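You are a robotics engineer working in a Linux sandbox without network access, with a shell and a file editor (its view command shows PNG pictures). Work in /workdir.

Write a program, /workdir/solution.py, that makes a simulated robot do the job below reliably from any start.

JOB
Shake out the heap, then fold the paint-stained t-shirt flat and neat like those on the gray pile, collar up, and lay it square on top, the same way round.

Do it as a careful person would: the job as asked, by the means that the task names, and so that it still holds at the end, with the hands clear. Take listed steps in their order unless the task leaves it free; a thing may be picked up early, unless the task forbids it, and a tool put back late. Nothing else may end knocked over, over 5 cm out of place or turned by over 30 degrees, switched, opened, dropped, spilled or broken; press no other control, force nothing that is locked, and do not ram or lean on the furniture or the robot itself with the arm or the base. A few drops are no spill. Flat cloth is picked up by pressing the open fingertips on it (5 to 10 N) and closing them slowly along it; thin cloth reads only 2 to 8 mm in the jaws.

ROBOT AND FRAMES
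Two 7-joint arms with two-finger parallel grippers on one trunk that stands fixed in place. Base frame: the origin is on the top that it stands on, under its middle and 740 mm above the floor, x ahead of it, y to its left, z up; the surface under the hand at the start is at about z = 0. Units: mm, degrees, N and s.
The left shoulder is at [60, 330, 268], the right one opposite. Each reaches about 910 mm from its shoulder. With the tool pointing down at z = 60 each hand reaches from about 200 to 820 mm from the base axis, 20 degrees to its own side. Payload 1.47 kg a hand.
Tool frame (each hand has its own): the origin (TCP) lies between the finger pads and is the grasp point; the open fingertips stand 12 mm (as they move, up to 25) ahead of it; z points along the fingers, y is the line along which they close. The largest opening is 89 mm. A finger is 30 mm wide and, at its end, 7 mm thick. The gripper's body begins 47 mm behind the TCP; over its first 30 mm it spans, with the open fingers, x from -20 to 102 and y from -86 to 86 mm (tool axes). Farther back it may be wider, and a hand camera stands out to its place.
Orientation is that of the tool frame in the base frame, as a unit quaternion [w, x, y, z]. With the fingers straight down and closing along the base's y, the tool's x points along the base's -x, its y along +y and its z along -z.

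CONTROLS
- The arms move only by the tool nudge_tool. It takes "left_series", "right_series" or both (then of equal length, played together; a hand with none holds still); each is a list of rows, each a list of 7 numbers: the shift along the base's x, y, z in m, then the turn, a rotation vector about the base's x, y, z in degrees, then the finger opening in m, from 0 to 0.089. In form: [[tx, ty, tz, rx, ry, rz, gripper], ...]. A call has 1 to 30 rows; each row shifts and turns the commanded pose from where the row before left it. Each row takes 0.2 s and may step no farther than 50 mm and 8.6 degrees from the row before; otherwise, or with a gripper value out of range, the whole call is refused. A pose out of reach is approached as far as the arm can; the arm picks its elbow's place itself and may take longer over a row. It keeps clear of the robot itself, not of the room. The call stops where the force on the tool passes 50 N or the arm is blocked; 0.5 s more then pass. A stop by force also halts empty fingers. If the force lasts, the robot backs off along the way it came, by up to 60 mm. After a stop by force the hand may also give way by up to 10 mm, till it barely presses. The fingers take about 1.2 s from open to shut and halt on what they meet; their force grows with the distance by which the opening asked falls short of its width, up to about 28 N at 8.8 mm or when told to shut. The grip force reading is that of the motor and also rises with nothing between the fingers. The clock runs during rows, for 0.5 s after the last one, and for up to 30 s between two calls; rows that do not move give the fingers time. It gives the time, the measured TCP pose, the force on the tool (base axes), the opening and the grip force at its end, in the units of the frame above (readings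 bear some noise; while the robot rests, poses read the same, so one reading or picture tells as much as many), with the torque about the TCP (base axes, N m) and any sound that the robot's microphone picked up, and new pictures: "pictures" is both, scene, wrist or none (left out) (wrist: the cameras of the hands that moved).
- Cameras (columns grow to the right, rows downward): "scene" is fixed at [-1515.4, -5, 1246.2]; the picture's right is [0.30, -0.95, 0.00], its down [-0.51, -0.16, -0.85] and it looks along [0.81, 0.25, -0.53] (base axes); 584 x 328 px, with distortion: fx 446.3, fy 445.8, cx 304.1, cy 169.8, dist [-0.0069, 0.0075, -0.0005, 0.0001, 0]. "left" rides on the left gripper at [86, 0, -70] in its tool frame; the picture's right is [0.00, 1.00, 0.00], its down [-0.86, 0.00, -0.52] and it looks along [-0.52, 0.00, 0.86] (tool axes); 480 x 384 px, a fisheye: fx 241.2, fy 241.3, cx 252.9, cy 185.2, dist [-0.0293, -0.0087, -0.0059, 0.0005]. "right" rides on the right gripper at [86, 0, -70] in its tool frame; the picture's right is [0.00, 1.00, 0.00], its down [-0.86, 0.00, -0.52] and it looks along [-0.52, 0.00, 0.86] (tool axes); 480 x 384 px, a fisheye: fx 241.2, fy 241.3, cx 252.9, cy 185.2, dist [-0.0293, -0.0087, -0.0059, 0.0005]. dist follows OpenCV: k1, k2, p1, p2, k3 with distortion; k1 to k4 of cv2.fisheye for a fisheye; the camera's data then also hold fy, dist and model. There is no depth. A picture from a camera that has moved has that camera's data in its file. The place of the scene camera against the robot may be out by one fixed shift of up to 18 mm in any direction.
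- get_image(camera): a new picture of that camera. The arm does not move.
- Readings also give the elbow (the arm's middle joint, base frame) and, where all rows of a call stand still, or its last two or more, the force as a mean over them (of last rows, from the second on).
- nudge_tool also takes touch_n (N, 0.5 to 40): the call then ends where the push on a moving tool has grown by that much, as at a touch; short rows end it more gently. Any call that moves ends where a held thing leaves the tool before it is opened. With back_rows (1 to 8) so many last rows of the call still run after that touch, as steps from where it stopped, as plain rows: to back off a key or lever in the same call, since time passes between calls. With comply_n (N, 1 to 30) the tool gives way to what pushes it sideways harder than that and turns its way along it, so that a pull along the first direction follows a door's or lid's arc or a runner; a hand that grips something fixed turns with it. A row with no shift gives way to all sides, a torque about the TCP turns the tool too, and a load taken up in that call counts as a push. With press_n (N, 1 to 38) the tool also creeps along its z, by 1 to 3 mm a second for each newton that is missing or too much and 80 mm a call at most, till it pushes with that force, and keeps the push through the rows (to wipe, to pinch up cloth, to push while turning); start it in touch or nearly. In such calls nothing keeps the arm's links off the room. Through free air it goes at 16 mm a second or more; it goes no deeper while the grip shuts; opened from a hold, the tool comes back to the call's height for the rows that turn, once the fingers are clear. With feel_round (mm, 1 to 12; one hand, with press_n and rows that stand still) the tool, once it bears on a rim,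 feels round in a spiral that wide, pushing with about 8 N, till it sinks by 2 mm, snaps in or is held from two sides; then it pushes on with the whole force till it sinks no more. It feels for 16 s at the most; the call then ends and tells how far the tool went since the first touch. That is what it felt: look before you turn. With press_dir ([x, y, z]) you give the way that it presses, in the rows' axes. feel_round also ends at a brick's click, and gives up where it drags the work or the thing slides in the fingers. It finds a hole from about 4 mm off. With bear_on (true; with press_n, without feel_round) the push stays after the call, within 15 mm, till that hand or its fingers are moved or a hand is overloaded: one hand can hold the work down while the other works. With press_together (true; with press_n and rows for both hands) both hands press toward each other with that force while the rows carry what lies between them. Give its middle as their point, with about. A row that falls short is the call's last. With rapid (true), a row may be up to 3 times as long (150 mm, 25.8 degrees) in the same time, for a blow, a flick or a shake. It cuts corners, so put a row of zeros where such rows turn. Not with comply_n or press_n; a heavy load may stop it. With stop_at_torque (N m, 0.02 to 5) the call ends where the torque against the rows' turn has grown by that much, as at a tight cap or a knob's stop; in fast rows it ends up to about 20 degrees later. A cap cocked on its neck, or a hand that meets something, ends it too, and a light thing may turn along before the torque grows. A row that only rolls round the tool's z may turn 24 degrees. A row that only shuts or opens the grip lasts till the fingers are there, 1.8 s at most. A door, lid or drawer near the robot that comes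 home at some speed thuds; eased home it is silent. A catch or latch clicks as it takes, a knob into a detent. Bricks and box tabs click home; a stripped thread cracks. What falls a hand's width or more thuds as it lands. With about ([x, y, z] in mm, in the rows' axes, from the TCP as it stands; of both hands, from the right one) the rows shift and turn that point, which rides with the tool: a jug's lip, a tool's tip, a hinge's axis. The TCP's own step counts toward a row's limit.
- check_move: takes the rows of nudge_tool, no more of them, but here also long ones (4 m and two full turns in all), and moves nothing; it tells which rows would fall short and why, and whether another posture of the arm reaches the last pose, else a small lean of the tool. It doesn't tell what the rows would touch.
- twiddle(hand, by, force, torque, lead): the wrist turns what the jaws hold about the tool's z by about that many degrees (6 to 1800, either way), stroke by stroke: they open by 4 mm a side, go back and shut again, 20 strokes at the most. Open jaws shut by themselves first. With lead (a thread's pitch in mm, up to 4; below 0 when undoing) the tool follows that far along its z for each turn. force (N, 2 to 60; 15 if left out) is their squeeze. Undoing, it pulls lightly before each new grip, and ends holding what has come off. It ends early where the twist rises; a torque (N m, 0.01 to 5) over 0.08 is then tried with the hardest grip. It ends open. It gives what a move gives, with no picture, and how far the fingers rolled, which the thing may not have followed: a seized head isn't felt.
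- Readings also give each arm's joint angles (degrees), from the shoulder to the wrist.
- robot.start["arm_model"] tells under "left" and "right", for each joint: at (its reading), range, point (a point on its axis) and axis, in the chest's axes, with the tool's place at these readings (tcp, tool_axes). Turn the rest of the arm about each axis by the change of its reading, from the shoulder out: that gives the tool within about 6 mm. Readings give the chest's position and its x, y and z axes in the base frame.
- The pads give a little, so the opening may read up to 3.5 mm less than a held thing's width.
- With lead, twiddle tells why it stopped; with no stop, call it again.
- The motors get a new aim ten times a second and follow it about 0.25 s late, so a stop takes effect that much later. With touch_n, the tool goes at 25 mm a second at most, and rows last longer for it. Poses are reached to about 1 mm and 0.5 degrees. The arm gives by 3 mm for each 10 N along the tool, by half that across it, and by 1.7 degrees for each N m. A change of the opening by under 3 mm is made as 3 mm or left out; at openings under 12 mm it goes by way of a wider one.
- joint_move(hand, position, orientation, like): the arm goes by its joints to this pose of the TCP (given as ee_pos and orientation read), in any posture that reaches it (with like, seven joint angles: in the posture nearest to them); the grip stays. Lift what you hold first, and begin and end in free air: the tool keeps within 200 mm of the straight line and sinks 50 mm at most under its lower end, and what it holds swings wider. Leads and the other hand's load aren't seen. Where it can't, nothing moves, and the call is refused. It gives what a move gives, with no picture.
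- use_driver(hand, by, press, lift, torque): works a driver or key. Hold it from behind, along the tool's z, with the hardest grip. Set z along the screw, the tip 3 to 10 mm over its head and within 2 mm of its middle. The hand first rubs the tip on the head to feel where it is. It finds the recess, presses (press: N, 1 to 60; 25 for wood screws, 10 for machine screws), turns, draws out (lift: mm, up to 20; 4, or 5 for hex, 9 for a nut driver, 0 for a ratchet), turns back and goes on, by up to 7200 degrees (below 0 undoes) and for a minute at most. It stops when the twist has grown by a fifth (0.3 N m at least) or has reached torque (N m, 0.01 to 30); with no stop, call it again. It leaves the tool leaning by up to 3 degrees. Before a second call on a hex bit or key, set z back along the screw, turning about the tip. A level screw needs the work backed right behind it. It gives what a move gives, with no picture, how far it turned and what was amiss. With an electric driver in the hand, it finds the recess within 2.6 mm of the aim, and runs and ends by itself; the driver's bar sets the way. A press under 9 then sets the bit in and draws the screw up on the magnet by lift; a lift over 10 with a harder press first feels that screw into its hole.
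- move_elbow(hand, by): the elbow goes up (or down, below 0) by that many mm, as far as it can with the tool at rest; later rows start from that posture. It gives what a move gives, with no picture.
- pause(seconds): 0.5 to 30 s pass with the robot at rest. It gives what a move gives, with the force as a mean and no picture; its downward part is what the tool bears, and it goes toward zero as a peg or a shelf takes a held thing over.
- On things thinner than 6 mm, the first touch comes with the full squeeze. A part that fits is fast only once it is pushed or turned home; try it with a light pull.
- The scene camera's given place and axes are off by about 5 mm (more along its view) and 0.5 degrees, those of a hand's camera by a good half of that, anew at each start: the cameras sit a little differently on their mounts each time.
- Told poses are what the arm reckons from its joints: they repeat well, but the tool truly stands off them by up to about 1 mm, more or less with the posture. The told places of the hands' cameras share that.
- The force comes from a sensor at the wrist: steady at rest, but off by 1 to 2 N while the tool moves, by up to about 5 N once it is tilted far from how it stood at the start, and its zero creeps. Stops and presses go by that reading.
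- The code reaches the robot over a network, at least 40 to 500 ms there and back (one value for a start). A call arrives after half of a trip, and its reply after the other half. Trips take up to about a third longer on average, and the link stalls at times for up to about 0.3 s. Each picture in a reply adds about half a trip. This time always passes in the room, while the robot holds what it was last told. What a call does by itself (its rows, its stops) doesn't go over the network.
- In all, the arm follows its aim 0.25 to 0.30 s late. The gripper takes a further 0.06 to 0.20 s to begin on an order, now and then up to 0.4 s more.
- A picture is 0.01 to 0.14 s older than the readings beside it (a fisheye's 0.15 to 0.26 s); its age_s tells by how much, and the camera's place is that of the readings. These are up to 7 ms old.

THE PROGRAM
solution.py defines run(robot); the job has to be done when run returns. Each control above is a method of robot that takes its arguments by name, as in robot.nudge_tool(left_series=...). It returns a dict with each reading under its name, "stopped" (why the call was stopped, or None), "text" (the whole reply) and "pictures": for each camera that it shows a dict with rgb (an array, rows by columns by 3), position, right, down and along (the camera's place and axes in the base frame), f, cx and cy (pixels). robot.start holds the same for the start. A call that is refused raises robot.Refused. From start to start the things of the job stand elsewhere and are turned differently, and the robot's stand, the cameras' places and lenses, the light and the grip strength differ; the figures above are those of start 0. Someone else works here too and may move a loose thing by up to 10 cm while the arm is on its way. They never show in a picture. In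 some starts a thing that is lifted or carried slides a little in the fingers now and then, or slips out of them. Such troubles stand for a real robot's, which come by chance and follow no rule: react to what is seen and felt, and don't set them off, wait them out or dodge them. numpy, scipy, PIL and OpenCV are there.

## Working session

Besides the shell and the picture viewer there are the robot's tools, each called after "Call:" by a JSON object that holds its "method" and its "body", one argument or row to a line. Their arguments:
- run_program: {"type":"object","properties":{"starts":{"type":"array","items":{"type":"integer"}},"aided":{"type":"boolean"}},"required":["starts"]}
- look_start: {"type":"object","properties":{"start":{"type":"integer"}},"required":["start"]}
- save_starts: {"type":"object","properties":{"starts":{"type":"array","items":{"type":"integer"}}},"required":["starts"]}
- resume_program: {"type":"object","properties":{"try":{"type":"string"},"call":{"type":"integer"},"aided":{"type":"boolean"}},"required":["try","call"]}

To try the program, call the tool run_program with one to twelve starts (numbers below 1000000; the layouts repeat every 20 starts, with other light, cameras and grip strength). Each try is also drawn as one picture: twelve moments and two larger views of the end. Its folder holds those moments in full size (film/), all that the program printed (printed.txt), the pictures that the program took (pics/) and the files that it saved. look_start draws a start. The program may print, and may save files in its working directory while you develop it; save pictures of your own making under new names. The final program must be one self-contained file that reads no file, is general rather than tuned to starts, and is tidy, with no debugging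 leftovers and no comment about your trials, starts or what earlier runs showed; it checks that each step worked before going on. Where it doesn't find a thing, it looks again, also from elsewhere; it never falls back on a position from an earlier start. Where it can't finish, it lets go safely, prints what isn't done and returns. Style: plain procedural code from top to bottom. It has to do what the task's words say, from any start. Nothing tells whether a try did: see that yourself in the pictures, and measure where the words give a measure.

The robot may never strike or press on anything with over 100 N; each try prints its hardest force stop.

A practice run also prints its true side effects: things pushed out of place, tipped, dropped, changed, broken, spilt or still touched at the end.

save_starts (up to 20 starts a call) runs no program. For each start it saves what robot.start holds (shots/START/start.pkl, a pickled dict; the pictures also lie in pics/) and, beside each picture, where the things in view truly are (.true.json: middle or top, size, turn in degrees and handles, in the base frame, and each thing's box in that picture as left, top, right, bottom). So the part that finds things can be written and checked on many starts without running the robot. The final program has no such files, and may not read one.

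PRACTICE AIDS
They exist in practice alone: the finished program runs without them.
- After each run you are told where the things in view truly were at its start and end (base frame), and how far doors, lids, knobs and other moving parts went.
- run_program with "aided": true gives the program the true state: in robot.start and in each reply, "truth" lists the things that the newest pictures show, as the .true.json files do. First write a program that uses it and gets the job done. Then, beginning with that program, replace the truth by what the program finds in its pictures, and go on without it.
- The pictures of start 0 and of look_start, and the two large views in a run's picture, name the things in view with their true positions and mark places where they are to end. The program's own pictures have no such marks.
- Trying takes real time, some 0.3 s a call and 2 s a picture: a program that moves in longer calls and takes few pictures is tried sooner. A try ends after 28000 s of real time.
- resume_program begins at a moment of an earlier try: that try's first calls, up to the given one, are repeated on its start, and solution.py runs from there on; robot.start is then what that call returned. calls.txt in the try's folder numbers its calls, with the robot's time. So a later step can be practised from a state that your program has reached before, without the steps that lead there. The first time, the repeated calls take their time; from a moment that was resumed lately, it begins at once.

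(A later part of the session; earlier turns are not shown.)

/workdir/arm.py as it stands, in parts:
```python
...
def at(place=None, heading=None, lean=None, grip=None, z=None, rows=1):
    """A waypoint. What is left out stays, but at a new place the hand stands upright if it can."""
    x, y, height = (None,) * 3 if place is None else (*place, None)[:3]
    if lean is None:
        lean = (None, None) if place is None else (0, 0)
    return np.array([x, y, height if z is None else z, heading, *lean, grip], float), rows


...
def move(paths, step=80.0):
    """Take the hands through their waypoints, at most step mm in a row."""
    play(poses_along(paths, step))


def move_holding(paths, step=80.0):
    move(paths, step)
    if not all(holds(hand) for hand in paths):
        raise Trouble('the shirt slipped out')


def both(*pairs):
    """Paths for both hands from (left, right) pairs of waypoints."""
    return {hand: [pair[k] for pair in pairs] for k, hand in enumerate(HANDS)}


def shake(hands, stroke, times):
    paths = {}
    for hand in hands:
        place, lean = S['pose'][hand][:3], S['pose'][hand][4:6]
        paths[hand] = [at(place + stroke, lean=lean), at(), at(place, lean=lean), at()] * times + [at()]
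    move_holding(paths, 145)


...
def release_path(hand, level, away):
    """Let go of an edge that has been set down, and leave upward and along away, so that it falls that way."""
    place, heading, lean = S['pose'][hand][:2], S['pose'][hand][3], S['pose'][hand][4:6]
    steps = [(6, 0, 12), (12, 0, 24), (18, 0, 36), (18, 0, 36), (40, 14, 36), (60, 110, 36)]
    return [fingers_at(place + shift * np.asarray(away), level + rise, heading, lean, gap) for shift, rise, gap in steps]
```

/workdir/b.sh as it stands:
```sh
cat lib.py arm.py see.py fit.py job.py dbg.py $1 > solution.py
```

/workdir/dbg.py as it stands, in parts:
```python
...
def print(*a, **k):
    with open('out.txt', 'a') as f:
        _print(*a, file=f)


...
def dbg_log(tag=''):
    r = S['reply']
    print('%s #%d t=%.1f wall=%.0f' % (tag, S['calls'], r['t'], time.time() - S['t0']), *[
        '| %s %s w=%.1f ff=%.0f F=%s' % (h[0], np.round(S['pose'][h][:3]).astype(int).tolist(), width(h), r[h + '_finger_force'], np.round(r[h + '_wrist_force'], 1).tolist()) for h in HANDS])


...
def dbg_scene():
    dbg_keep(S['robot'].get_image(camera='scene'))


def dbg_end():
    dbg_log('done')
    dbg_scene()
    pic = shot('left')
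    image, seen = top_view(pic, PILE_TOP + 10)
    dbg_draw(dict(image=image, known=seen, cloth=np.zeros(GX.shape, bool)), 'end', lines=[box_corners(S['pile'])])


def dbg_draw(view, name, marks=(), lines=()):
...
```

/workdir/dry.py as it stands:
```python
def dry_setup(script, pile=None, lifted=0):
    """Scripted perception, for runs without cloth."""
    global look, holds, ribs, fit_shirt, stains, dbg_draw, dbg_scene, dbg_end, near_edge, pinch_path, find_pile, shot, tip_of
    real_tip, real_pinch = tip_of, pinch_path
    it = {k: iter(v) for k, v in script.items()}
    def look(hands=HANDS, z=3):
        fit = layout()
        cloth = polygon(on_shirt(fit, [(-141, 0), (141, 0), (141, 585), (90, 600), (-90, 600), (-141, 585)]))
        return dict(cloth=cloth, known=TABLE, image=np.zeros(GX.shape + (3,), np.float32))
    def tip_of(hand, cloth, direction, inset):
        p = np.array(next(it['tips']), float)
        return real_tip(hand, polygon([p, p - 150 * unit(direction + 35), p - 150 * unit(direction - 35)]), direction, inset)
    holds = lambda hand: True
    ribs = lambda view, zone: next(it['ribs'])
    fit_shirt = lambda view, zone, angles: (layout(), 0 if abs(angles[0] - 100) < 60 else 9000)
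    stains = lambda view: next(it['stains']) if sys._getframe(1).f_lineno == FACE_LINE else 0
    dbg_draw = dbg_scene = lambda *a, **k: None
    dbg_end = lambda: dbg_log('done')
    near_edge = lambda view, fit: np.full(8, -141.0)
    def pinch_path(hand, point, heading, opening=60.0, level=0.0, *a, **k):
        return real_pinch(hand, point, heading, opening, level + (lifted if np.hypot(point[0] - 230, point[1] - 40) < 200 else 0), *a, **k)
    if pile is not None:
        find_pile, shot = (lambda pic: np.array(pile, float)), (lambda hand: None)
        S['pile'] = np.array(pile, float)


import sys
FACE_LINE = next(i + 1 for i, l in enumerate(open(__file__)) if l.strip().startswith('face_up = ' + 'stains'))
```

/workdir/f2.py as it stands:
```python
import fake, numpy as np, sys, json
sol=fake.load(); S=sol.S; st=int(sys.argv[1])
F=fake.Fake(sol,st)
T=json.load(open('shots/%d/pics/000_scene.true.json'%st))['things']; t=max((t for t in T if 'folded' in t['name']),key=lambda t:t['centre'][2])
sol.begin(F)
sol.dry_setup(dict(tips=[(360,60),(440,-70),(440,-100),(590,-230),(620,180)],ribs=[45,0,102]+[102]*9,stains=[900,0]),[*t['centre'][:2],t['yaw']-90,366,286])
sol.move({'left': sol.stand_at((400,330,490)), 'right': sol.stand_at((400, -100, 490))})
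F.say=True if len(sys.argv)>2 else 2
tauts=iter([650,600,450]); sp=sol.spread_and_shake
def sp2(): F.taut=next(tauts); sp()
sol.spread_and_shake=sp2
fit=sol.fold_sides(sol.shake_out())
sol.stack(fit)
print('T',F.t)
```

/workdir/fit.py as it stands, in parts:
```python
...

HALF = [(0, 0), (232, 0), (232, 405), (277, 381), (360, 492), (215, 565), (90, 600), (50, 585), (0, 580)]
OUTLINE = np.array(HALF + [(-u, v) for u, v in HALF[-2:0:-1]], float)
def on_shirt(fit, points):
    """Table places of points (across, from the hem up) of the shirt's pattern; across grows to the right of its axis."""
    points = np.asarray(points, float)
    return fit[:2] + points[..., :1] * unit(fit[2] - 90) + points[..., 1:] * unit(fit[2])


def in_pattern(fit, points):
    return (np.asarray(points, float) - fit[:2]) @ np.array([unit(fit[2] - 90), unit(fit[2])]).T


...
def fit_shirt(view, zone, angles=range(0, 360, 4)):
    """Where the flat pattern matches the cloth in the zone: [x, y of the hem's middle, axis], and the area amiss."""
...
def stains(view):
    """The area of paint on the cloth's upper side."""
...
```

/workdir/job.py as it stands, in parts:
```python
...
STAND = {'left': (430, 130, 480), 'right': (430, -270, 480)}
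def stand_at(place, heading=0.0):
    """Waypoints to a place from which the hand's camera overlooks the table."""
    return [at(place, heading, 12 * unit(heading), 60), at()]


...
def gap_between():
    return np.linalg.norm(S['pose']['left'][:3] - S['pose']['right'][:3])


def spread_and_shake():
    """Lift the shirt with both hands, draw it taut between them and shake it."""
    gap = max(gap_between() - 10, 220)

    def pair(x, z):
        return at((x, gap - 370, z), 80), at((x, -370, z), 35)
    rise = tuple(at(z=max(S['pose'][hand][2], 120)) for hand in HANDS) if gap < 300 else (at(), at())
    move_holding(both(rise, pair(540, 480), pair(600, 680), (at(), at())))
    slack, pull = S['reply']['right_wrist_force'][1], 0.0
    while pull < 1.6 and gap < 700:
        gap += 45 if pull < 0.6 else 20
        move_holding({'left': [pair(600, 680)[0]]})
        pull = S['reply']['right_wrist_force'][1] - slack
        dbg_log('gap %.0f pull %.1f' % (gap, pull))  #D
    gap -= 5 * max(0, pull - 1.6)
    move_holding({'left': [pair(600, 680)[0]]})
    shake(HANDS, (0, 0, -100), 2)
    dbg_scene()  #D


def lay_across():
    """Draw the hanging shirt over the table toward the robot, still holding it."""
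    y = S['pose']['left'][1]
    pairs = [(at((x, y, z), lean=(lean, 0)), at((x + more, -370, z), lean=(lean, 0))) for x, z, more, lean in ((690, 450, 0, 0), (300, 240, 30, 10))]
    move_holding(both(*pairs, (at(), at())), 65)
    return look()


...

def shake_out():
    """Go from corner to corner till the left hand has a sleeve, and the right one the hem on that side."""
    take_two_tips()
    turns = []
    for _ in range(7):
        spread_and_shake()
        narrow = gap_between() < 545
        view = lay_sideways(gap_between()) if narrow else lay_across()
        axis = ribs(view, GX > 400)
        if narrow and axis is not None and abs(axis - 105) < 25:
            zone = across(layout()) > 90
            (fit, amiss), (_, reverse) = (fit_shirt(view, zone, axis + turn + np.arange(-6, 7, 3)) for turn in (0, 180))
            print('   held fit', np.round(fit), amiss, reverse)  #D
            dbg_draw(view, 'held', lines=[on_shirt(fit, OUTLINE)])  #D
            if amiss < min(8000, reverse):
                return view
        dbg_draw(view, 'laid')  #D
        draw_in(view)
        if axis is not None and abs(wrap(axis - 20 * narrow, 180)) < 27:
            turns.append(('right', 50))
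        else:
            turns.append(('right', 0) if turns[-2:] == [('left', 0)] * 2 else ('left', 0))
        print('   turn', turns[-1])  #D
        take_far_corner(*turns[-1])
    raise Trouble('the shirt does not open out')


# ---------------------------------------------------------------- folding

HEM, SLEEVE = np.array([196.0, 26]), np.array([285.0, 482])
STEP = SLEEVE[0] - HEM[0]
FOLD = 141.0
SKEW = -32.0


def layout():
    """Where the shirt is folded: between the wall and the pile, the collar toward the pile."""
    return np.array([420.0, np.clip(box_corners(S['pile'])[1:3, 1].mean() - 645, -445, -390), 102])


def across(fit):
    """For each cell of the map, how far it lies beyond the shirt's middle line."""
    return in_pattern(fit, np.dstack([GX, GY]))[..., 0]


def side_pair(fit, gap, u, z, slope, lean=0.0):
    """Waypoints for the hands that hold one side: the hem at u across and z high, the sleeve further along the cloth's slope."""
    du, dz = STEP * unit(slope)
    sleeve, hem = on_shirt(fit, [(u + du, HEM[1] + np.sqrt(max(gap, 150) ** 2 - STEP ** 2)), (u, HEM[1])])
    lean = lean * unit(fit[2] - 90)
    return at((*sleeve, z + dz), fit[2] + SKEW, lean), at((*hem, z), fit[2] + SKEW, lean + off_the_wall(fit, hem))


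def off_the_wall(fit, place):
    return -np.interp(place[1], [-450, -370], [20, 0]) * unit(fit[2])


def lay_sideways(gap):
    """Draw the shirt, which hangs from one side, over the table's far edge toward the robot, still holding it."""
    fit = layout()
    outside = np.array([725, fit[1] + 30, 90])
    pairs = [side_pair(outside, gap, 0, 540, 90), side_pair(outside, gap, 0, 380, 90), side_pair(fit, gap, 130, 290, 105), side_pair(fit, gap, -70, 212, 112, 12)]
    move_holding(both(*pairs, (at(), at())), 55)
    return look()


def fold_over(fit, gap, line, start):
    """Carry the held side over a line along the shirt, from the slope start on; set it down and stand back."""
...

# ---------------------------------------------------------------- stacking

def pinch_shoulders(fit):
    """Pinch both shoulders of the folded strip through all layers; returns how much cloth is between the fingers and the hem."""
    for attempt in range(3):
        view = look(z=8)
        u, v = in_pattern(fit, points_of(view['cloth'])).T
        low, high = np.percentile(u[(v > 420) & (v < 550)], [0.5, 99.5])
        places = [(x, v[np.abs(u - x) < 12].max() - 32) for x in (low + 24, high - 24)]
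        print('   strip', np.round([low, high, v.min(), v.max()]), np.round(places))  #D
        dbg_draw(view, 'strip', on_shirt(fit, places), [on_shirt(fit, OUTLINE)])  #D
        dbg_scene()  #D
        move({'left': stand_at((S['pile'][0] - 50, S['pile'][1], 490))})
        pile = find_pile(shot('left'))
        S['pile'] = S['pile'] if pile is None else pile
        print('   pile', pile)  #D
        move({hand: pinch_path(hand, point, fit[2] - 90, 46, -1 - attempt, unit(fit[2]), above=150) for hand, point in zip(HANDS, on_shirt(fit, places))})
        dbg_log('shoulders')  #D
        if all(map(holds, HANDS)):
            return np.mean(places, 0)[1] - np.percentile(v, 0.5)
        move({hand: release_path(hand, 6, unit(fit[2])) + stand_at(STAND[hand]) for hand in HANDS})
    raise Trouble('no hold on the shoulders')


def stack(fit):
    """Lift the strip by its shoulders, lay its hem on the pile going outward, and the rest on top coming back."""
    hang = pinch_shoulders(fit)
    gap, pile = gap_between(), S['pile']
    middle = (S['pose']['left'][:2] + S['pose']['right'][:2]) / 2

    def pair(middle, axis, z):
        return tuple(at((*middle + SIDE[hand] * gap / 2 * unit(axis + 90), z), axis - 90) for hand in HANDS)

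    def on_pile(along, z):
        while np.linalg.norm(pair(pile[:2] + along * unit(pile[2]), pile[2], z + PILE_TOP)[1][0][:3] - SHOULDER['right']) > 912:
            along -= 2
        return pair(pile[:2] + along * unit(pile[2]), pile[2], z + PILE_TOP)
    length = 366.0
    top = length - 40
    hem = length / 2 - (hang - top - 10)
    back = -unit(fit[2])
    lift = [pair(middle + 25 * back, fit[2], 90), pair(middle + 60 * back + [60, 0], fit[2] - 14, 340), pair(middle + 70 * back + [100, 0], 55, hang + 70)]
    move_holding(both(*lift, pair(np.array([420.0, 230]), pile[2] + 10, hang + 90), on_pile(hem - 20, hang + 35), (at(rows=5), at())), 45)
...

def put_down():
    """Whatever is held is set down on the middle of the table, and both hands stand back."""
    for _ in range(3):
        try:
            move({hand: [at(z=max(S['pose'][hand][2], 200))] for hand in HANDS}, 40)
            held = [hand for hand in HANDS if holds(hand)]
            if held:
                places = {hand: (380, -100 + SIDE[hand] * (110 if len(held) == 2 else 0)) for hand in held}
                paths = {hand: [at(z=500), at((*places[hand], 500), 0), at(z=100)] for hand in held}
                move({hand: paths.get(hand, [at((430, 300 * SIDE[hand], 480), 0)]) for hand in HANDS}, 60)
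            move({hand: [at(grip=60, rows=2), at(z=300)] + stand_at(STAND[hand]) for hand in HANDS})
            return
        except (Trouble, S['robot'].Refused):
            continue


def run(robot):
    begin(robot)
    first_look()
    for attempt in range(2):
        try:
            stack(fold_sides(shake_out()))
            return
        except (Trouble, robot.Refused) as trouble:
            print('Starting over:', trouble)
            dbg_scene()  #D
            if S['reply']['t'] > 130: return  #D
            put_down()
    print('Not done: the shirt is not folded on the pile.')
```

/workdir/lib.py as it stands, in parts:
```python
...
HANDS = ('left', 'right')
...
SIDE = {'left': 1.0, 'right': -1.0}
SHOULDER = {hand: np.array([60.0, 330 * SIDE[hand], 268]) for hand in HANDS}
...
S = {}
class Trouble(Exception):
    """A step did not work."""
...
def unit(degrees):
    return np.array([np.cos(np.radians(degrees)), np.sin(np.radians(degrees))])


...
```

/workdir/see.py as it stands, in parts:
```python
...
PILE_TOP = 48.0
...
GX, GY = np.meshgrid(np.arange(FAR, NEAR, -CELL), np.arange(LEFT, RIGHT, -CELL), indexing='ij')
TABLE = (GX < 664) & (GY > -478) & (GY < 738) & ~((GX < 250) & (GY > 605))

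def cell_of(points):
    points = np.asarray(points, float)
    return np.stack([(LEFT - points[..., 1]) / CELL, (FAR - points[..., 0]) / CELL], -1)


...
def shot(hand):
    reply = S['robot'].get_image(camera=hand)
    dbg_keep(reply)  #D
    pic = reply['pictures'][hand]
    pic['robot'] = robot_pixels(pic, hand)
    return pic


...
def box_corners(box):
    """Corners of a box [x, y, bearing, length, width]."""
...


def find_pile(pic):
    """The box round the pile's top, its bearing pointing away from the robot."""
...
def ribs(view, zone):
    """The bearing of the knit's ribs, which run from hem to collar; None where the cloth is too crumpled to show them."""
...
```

View /workdir/v/m.png

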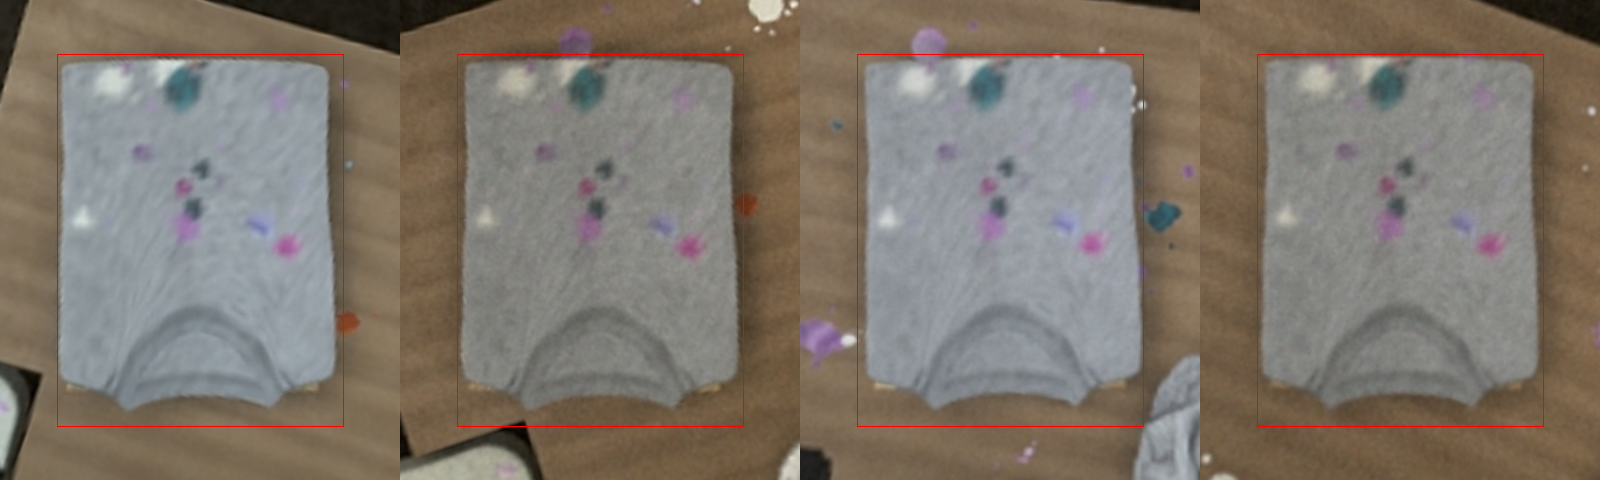

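```bash
cd /workdir; cp job.py old/job2.py; python - <<'EOF'
s=open('fit.py').read()
s=s.replace("HALF = [(0, 0), (232, 0), (232, 405), (277, 381), (360, 492), (215, 565), (90, 600), (50, 585), (0, 580)]","HALF = [(0, 0), (238, 0), (245, 400), (293, 383), (379, 502), (215, 598), (80, 644), (45, 635), (0, 632)]")
open('fit.py','w').write(s)
s=open('see.py').read()
s=s.replace("TABLE = (GX < 664) & (GY > -478)","TABLE = (GX < 668) & (GY > -484)")
open('see.py','w').write(s)
s=open('job.py').read()
s=s.replace("return [at(place, heading, 12 * unit(heading), 60), at()]","return [at(place, heading, 12 * unit(heading), 89), at()]")
s=s.replace("view = lay_sideways(gap_between()) if narrow else lay_across()\n","""if narrow:
            lay_sideways(corner_hold())
        else:
            lay_across()
        view = look()
""").replace("""    move_holding(both(*pairs, (at(), at())), 65)
    return look()
""","""    move_holding(both(*pairs, (at(), at())), 65)
""").replace("""            if amiss < min(8000, reverse):
                return view""","""            if amiss < min(8000, reverse):
                return""")
a=s.index("# ---------------------------------------------------------------- folding"); b=s.index("# ---------------------------------------------------------------- stacking")
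s=s[:a]+'''# ---------------------------------------------------------------- folding
# A hold on one side of the shirt is: how much further out the left hand has it than the right one,
# how far from the hem the left and the right hand have it, and their headings from the shirt's axis.

FOLD = 141.0


def layout():
    """Where the shirt is folded: between the wall and the pile, the collar toward the pile."""
    far, near = box_corners(S['pile'])[1:3]
    return np.array([412.0, np.clip(np.interp(355, [near[0], far[0]], [near[1], far[1]]) - 678, -458, -405), 102])


def across(fit):
    """For each cell of the map, how far it lies beyond the shirt's middle line."""
    return in_pattern(fit, np.dstack([GX, GY]))[..., 0]


def corner_hold():
    return [100.0, 15 + np.sqrt(max(gap_between(), 150) ** 2 - 100 ** 2), 15.0, -32, -32]


def side_pair(fit, hold, u, z, slope=90, lean=0.0):
    """Waypoints for a hold: the right hand at u across and z high, the left one further along the cloth's slope."""
    du, dz = hold[0] * unit(slope)
    upper, lower = on_shirt(fit, [(u + du, hold[1]), (u, hold[2])])
    lean = lean * unit(fit[2] - 90)
    return at((*upper, z + dz), fit[2] + hold[3], lean), at((*lower, z), fit[2] + hold[4], lean + off_the_wall(fit, lower))


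def off_the_wall(fit, place):
    return -np.interp(place[1], [-460, -380], [22, 0]) * unit(fit[2])


def lay_sideways(hold):
    """Draw the shirt, which hangs from one side, over the table's far edge toward the robot, still holding it."""
    fit = layout()
    outside = np.array([725, fit[1] + 12, 90])
    if hold[0]:
        pairs = [side_pair(outside, hold, 0, 540), side_pair(outside, hold, 0, 380), side_pair(fit, hold, 130, 290, 105), side_pair(fit, hold, -70, 225, 112, 12)]
    else:
        pairs = [side_pair(outside, hold, 0, 570), side_pair(outside, hold, 0, 300), side_pair(fit, hold, 130, 200), side_pair(fit, hold, -40, 80), side_pair(fit, hold, 12 - FOLD, 12)]
    move_holding(both(*pairs, (at(), at())), 55)
    dbg_log('laid')  #D


def let_go(level, away):
    move({hand: release_path(hand, level, away) + stand_at(STAND[hand]) for hand in HANDS})


def fold_over(fit, hold, flap, line, start):
    """Carry the held side, flap wide at the hem, over a line along the shirt, from the slope start on, and let it go."""
    side, pairs = np.sign(line), []
    for angle in np.arange(start, 181, 30):
        share = angle / 180
        u, z = line + side * (flap * unit(angle)[0] + 16 * share), 0.85 * flap * unit(angle)[1] + 8 + 10 * share
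        pairs.append(side_pair(fit, hold, u, z, angle if side > 0 else 180 - angle, (10 if side > 0 else -30) * share ** 2))
    move_holding(both(*pairs), 40)
    dbg_log('folded')  #D
    let_go(11, -side * unit(fit[2] - 90))


def look_flat():
    """The shirt as it lies with its near side folded: the view, the fit of the rest, and the area amiss there."""
    view = look()
    axis = ribs(view, GX > 350)
    fit, amiss = fit_shirt(view, across(layout()) > -40, np.arange(-8, 9, 4) + (layout()[2] if axis is None else axis))
    print('   flat fit', np.round(fit), amiss, 'stains', stains(view), 'layout', layout())  #D
    dbg_draw(view, 'flat', lines=[on_shirt(fit, OUTLINE)])  #D
    if amiss > 15000 or abs(fit[2] - layout()[2]) > 25:
        raise Trouble('the shirt does not lie flat')
    return view, fit, amiss


def edge_along(view, fit, start, end):
    """How far along a line of the pattern, which starts on the cloth, the cloth reaches; NaN where its edge is hidden."""
    length = np.linalg.norm(np.subtract(end, start))
    columns, rows = np.round(cell_of(on_shirt(fit, np.linspace(start, end, int(length) + 1)))).astype(int).T
    rows, columns = np.clip(rows, 0, GX.shape[0] - 1), np.clip(columns, 0, GX.shape[1] - 1)
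    reach = np.flatnonzero(view['cloth'][rows, columns]).max(initial=0)
    return float(reach) if view['known'][rows, columns][reach:reach + 24].any() and TABLE[rows, columns][reach:reach + 8].all() else np.nan


def hem_and_top(view, fit, u):
    """Where the cloth begins and ends at u across; the pattern stands in for a hidden edge."""
    seen = np.array([200 - edge_along(view, fit, (u, 200), (u, -80)), 400 + edge_along(view, fit, (u, 400), (u, 700))])
    return np.where(np.isnan(seen), [0, np.interp(abs(u), *np.array(HALF[6:3:-1]).T)], seen)


def pinch_side(fit, places, opening, outward):
    """Pinch the shirt at two places of its pattern, closing across it; the hold, or None."""
    paths = {}
    for hand, point, turn in zip(HANDS, on_shirt(fit, places), (-180, 0)):
        if point[0] + (1 + outward) * opening / 2 > 672 or point[1] < -468:
            raise Trouble('the shirt lies too far out')
        paths[hand] = pinch_path(hand, point, fit[2] + turn, opening, -1.5, outward * unit(fit[2] - 90), off_the_wall(fit, point) / 2)
    move(paths)
    dbg_log('side')  #D
    if all(map(holds, HANDS)):
        return [places[0][0] - places[1][0], places[0][1], places[1][1], -180, 0]
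    let_go(3, np.zeros(2))
    return None


def far_corners(view, fit):
    """The places just inside the far sleeve's tip and the hem's far corner, as far as they lie on the table."""
    places = np.array([(328, 490), (194, hem_and_top(view, fit, 205)[0] + 22)], float)
    places[:, 0] -= np.maximum(0, on_shirt(fit, places)[:, 0] - 618) / unit(fit[2] - 90)[0]
    return places


def turn_over(fit, hold, u):
    """Lift the shirt by its far side, held at u across, shake it and lay it down on its other face."""
    high = np.array([600, layout()[1] + 25, 90])
    slack = [hold[0], hold[1] - 15, *hold[2:]]
    move_holding(both(side_pair(fit, hold, u - 20, 100, 70), side_pair(high, slack, -60, 400), side_pair(high, slack, 0, 620), (at(), at())))
    hold[1] += draw_taut(14) - 15
    shake(HANDS, (0, 0, -90), 1)
    dbg_scene()  #D
    lay_sideways(hold)
    if hold[0]:
        fold_over(layout(), hold, 55, -FOLD, 90)
    else:
        let_go(11, -0.6 * unit(layout()[2] - 90))


def fold_sides():
    """Turn the shirt over by a side's fold line, which folds that side, till it lies on its face; then fold the other side in."""
    fold_over(layout(), corner_hold(), 70, -FOLD, 90)
    creased = False
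    for _ in range(8):
        view, fit, amiss = look_flat()
        dbg_scene()  #D
        edge = -np.array([edge_along(view, fit, (0, v), (-260, v)) for v in np.linspace(50, 560, 9)])
        hem, top = hem_and_top(view, fit, FOLD)
        print('   edge', np.round(edge), 'creased', creased, 'hem top', hem, top)  #D
        if creased and stains(view) < 500 and amiss < 2500 and not (np.abs(edge + FOLD) > 22).any():
            places = far_corners(view, fit)
            hold = pinch_side(fit, places, 50, 1)
            if hold:
                line = np.nanmedian(np.r_[edge, -FOLD]) + 2 * FOLD
                fold_over(fit, hold, places[1, 0] - line, line, 30)
                return fit
        else:
            on_line = top > 585
            places = np.array([(FOLD, top - 28), (FOLD, hem + 22)]) if on_line else far_corners(view, fit)
            hold = pinch_side(fit, places, *((56, 0) if on_line else (50, 1)))
            if hold:
                turn_over(fit, hold, places[1, 0])
                creased = on_line
    raise Trouble('the sides do not fold straight')


'''+s[b:]
a=s.index("def spread_and_shake"); b=s.index("def lay_across")
s=s[:a]+'''def draw_taut(stride):
    """Move the left hand away from the right one till the cloth between them pulls; returns how far it went."""
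    (x, y, z), slack, pull, gone = S['pose']['left'][:3], S['reply']['right_wrist_force'][1], 0.0, 0.0
    while pull < 1.5 and gap_between() < 720:
        gone += stride if pull < 0.6 else stride / 2
        move_holding({'left': [at((x, y + gone, z))]})
        pull = S['reply']['right_wrist_force'][1] - slack
        dbg_log('gap %.0f pull %.1f' % (gap_between(), pull))  #D
    if pull > 2.5:
        gone -= min(stride / 2, 6 * (pull - 1.5))
        move_holding({'left': [at((x, y + gone, z))]})
    return gone


def spread_and_shake():
    """Lift the shirt with both hands, draw it taut between them and shake it."""
    gap = max(gap_between() - 10, 220)

    def pair(x, z):
        return at((x, gap - 370, z), 80), at((x, -370, z), 35)
    rise = tuple(at(z=max(S['pose'][hand][2], 120)) for hand in HANDS) if gap < 300 else (at(), at())
    move_holding(both(rise, pair(540, 480), pair(600, 680), (at(), at())))
    draw_taut(44)
    shake(HANDS, (0, 0, -100), 2)
    dbg_scene()  #D


'''+s[b:]
a=s.index("def pinch_shoulders"); b=s.index("def put_down")
s=s[:a]+'''def pinch_shoulders(fit):
    """Pinch both shoulders of the folded strip through all layers; returns the cloth's length from the fingers to the hem and to the collar."""
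    for attempt in range(3):
        view = look(z=8)
        sides = np.array([[side * edge_along(view, fit, (0, v), (260 * side, v)) for v in np.linspace(50, 560, 9)] for side in (-1, 1)])
        low, high = np.nanmedian(sides[:, -3:], axis=1)
        ends = np.array([hem_and_top(view, fit, u) for u in (low + 24, high - 24)])
        inner = np.minimum(ends[:, 1].mean() - 40, in_pattern(fit, box_corners(S['pile'])[1:3]).mean(0)[1] + 300)
        places = [(low + 24, inner), (high - 24, inner)]
        print('   strip', np.round(sides).tolist(), ends.tolist(), np.round(places).tolist())  #D
        dbg_draw(view, 'strip', on_shirt(fit, places), [on_shirt(fit, OUTLINE)])  #D
        dbg_scene()  #D
        move({'left': stand_at((S['pile'][0] - 50, S['pile'][1], 490))})
        pile = find_pile(shot('left'))
        S['pile'] = S['pile'] if pile is None else pile
        print('   pile', pile)  #D
        move({hand: pinch_path(hand, point, fit[2] - 90, 50, -1 - attempt, unit(fit[2]), above=150) for hand, point in zip(HANDS, on_shirt(fit, places))})
        dbg_log('shoulders')  #D
        if all(map(holds, HANDS)):
            return inner - ends[:, 0].mean(), 646 - inner
        let_go(6, unit(fit[2]))
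    raise Trouble('no hold on the shoulders')


def stack(fit):
    """Lift the strip by its shoulders, lay its hem on the pile going outward, and the rest on top coming back."""
    hang, collar = pinch_shoulders(fit)
    gap, pile = gap_between(), S['pile']
    middle = (S['pose']['left'][:2] + S['pose']['right'][:2]) / 2

    def pair(middle, axis, z):
        return tuple(at((*middle + SIDE[hand] * gap / 2 * unit(axis + 90), z), axis - 90) for hand in HANDS)

    def on_pile(along, z):
        while np.linalg.norm(pair(pile[:2] + along * unit(pile[2]), pile[2], z + PILE_TOP)[1][0][:3] - SHOULDER['right']) > 912:
            along -= 2
        return pair(pile[:2] + along * unit(pile[2]), pile[2], z + PILE_TOP)
    far = pile[3] / 2 + 5
    top = pile[3] + 22 - collar
    hem = far - (hang - top - 15)
    back = -unit(fit[2])
    lift = [pair(middle + 25 * back, fit[2], 90), pair(middle + 60 * back + [60, 0], fit[2] - 14, 340), pair(middle + 90 * back + [110, 0], 55, hang + 70)]
    move_holding(both(*lift), 45)
    dbg_scene()  #D
    move_holding(both(pair(np.array([420.0, 230]), pile[2] + 10, hang + 90), on_pile(hem - 20, hang + 35), (at(rows=5), at())), 45)
    dbg_log('hanging')  #D
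    dbg_scene()  #D
    outward = [on_pile(along, hang - (along - hem) - 4) for along in np.linspace(hem, far - 25, 4)]
    move_holding(both(*outward, on_pile(far - 25, top - 25)), 30)
    dbg_log('hem down')  #D
    dbg_scene()  #D
    move_holding(both(on_pile(60, top - 100), on_pile(far - top + 45, 85), on_pile(far - top, 22)), 35)
    dbg_log('top down')  #D
    dbg_scene()  #D
    room = np.linalg.norm(S['pose']['right'][:2] - SHOULDER['left'][:2])
    move({hand: release_path(hand, PILE_TOP + 20, -np.interp(room, [200, 260], [0.25, 0.8]) * unit(pile[2])) for hand in HANDS})
    move({'left': [at((*pile[:2] + [0, 60], 300))] + stand_at((pile[0] - 50, pile[1], 490)), 'right': [at((420, 170, 300))] + stand_at((430, -130, 480))})
    dbg_end()  #D


'''+s[b:]
s=s.replace("            stack(fold_sides(shake_out()))\n","            shake_out()\n            stack(fold_sides())\n")
open('job.py','w').write(s)
s=open('dry.py').read()
s=s.replace("(141, 585), (90, 600), (-90, 600), (-141, 585)","(141, 621), (80, 644), (-80, 644), (-141, 621)").replace("near_edge, ","").replace("    near_edge = lambda view, fit: np.full(8, -141.0)\n","")
s=s.replace("next(it['stains']) if sys._getframe(1).f_lineno == FACE_LINE else 0","0")
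s=s[:s.index("import sys")]
open('dry.py','w').write(s)
s=open('f2.py').read()
s=s.replace("fit=sol.fold_sides(sol.shake_out())","sol.shake_out(); F.taut=560; fit=sol.fold_sides()").replace("[650,600,450]","[650,600,500]")
open('f2.py','w').write(s)
s=open('dry.py').read()
s=s.replace("[(-141, 0), (141, 0), (141, 621)","[(-141, 0), (141, 0), (141, 400), (215, 400), (215, 598), (141, 621)][:2 if S.get('n', 0) > 9 else 2] + [(141, 621)")
open('dry.py','w').write(s)
EOF
sed -i 's/(np.float64)//' job.py; sh b.sh dry.py; for s in 5 2 8; do echo == $s; python f2.py $s 2>&1 | grep -v "gap\|stains\|fit \|pile\|turn"; done
```

```text
== 5
t=3.5 rows=14 l [398, 330, 502] miss=0 v=12 r [398, -100, 502] miss=0 v=14 (6, 6) arms=176 wall=52 mast=259 base=184 cramp=390 j7=35 
   -- pinched
   -- pinched
   swivel right -7 [-2. 29.] joint j1 -1 err 0.0
   -- pinched
   -- pinched
   -- pinched
   swivel right 14 [-10.  25.] joint j1 -1 err 0.0
   -- laid
   -- folded
   edge [-141. -142. -142. -141. -142. -143. -142. -142. -143.] creased False hem top -1.0 622.0
   -- side
   -- laid
   edge [-141. -142. -142. -141. -142. -143. -142. -142. -143.] creased True hem top -1.0 622.0
   -- side
   -- folded
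   strip [[-141.0, -142.0, -142.0, -141.0, -142.0, -143.0, -142.0, -142.0, -143.0], [142.0, 141.0, 140.0, 142.0, 141.0, 140.0, 142.0, 141.0, 140.0]] [[-1.0, 630.0], [-2.0, 631.0]] [[-118.0, 590.0], [117.0, 590.0]]
t=149.2 rows=19 l [178, 141, 25] miss=0 v=14 r [404, 197, 24] miss=0 v=15 (1, 1) arms=-49 wall=128 mast=66 base=74 cramp=234 j7=108   <<<<
   -- shoulders
t=153.3 rows=17 l [318, 169, 679] miss=0 v=11 r [497, 5, 676] miss=0 v=7 (1, 1) arms=-28 wall=128 mast=67 base=116 cramp=235 j7=118   <<<<
   -- hanging
   -- hem down
   swivel right 11 [-6. 29.] elbow j1 -98 err 0.0
   -- top down
   -- done
T 171.90000000000006
== 2
t=3.5 rows=14 l [398, 330, 502] miss=0 v=11 r [398, -100, 502] miss=0 v=14 (6, 6) arms=147 wall=71 mast=249 base=201 cramp=419 j7=39 
   -- pinched
   -- pinched
   -- pinched
   -- pinched
   -- pinched
   swivel right 12 [-3. 28.] joint j1 0 err 0.0
   -- laid
   -- folded
   edge [-141. -142. -143. -141. -142. -142. -142. -142. -143.] creased False hem top 0.0 621.0
   -- side
   -- laid
t=127.7 rows=16 l [428, 130, 492] miss=0 v=12 r [428, -270, 492] miss=0 v=15 (5, 5) arms=215 wall=0 mast=67 base=106 cramp=235 j7=68   <<<<
   edge [-141. -142. -143. -141. -142. -142. -142. -142. -143.] creased True hem top 0.0 621.0
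   -- side
   -- folded
   strip [[-141.0, -142.0, -143.0, -141.0, -142.0, -142.0, -142.0, -142.0, -143.0], [142.0, 141.0, 141.0, 142.0, 141.0, 140.0, 142.0, 141.0, 140.0]] [[0.0, 631.0], [-1.0, 630.0]] [[-118.0, 590.0], [117.0, 590.0]]
t=146.2 rows=18 l [176, 91, 25] miss=0 v=14 r [404, 144, 24] miss=0 v=15 (1, 1) arms=-30 wall=128 mast=51 base=103 cramp=236 j7=102   <<<<
   -- shoulders
t=150.3 rows=17 l [308, 107, 681] miss=0 v=9 r [498, -47, 676] miss=0 v=7 (1, 1) arms=-9 wall=128 mast=54 base=119 cramp=238 j7=109   <<<<
   -- hanging
   -- hem down
   swivel right 10 [-14.  30.] elbow j1 -90 err 0.0
   -- top down
   -- done
T 168.50000000000006
== 8
t=3.5 rows=14 l [398, 330, 502] miss=0 v=12 r [398, -100, 502] miss=0 v=14 (6, 6) arms=167 wall=36 mast=247 base=201 cramp=415 j7=30 
   swivel right -8 [-0. 37.] joint j1 0 err 0.0
   -- pinched
   -- pinched
   -- pinched
   -- pinched
   -- pinched
   swivel right 13 [-6. 27.] joint j1 1 err 0.0
   -- laid
   -- folded
   edge [-141. -142. -142. -141. -142. -143. -142. -142. -143.] creased False hem top -1.0 622.0
   -- side
   -- laid
   edge [-141. -142. -142. -141. -142. -143. -142. -142. -143.] creased True hem top -1.0 622.0
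   -- side
   -- folded
   strip [[-141.0, -142.0, -142.0, -141.0, -142.0, -143.0, -142.0, -142.0, -143.0], [142.0, 141.0, 140.0, 142.0, 141.0, 140.0, 142.0, 141.0, 140.0]] [[-1.0, 630.0], [-2.0, 631.0]] [[-118.0, 590.0], [117.0, 590.0]]
t=149.2 rows=19 l [178, 141, 25] miss=0 v=14 r [404, 197, 24] miss=0 v=16 (1, 1) arms=-50 wall=128 mast=71 base=66 cramp=234 j7=97   <<<<
   -- shoulders
t=153.3 rows=17 l [318, 169, 679] miss=0 v=9 r [497, 5, 676] miss=0 v=7 (1, 1) arms=-30 wall=128 mast=71 base=112 cramp=233 j7=99   <<<<
   -- hanging
   -- hem down
   swivel right 18 [-32.  29.] elbow j1 -93 err 1.0
   -- top down
t=169.0 rows=7 l [289, 648, 202] miss=0 v=7 r [211, 413, 207] miss=0 v=4 (0, 1) arms=8 wall=128 mast=33 base=6 cramp=363 j7=40   <<<<
   -- done
T 172.50000000000006
```

```bash
cd /workdir; ls; wc -l lib.py arm.py see.py fit.py job.py dbg.py; cat b.sh; cat mkstate.py; cat off.py
```

```text
a1.py
act.py
arm.py
b.sh
dbg.py
dry.py
dry2.py
e.py
e007.py
e010.py
f1.py
f2.py
fake.py
fit.py
ikm.py
jl.py
job.py
kin.py
lib.py
lib0.py
mkstate.py
mont.py
off.py
old
out.txt
pics
rp.py
runs
see.py
shots
solution.py
start0
state.py
t1.py
t10.py
t2.py
t3.py
t4.py
t5.py
t6.py
t7.py
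t8.py
t9.py
tmp
v
vis.py
  108 lib.py
  188 arm.py
  170 see.py
   57 fit.py
  428 job.py
   63 dbg.py
 1014 total
cat lib.py arm.py see.py fit.py job.py dbg.py $1 > solution.py
import sys, base64, zlib, pickle
from off import *
pics=open_run(sys.argv[1]); first(pics)
st={k:S[k] for k in ('pile_corners','spots')}
open('state.py','w').write("\n\ndef restore():\n    import base64, zlib\n    S['pile_corners'] = np.array(%r)\n    S['spots'] = np.unpackbits(np.frombuffer(zlib.decompress(base64.b64decode(%r)), np.uint8))[:GX.size].reshape(GX.shape) > 0\n"%(np.round(S['pile_corners'],1).tolist(),base64.b64encode(zlib.compress(np.packbits(S['spots']).tobytes())).decode()))
"""Offline replay of a try's pictures through the program's perception."""
import json, glob, pickle, numpy as np, cv2, vis, os
import solution as sol
from solution import S
class R: pass
sol.dbg_keep=lambda r:None; sol.print=print
def open_run(d,base=None):
    """Returns {call: pic}; base is the run whose first look is used."""
    if base: open_run(base)
    log=[json.loads(l) for l in open(d+'/log.jsonl')]
    st=int(d.split('start')[-1].split('_')[0]); r=R(); r.start=dict(log[0])
    if 'arm_model' not in r.start: r.start['arm_model']=pickle.load(open('/workdir/shots/%d/start.pkl'%(st%20),'rb'))['arm_model']
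    sol.begin(r)
    files=sorted(f for f in glob.glob(d+'/pics/*.png') if not os.path.basename(f).startswith('000_') and 'scene' not in f)
    ent=[e for e in log if e['call']>0 and e['shots'] and e['shots']!=['scene']]
    files=files[len(files)-len(ent):]; pics={}; last=log[0]; full={}
    for e in log:
        if 'left_joint angles' in e and not e['shots']: last=e
        full[e['call']]=last
    for f,e in zip(files,ent):
        p=vis.load(f); hand=e['shots'][0]; assert hand in f
        S['reply']=full[e['call']]; p['robot']=sol.robot_pixels(p,hand); p.update(hand=hand,call=e['call'],reply=S['reply'],file=f,pose=e['pose'])
        nxt=[t for x in log if x['call']>=e['call'] for t in x.get('truth',[]) if 'paint' in t['name']]
        p['truth']=nxt[0] if nxt else None
        pics[e['call']]=p
    if not base:
        it=iter(list(pics.values())); mv,sh=sol.move,sol.shot; sol.move=lambda *a,**k:None; sol.shot=lambda h:next(it); sol.first_look(); sol.move,sol.shot=mv,sh
    return pics
def view_at(pics,call,z=3):
    g=[p for c,p in pics.items() if c in (call-1,call)]
    v=sol.see_shirt(g,z); v['truth']=g[-1]['truth']; return v
def image(view,lines=(),marks=(),text=''):
    im=np.clip(view['image']*1.2,0,255).astype(np.uint8); truth=view.get('truth')
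    cv2.drawContours(im,cv2.findContours(view['cloth'].astype(np.uint8),cv2.RETR_EXTERNAL,cv2.CHAIN_APPROX_NONE)[0],-1,(0,255,0),1)
    for l in lines: cv2.polylines(im,[np.round(sol.cell_of(l)).astype(np.int32)],True,(255,255,0),1)
    for p in marks: cv2.circle(im,tuple(int(v) for v in sol.cell_of(np.array(p)[:2])),4,(255,0,0),-1)
    if truth:
        for p,t in zip(truth['own_corners']+[truth['neck']],'HHSSN'): cv2.putText(im,t,tuple(int(v) for v in sol.cell_of(p[:2])+[-4,4]),0,0.4,(0,0,255) if p[2]<60 else (0,255,255),1)
    cv2.putText(im,text,(2,314),0,0.45,(255,255,0),1)
    return im
def sheet(ims,cols=2,out='/workdir/v/m.png'):
    ims=list(ims)
    while len(ims)%cols: ims.append(np.zeros_like(ims[0]))
    vis.save(out,np.vstack([np.hstack(ims[i:i+cols]) for i in range(0,len(ims),cols)]))
```

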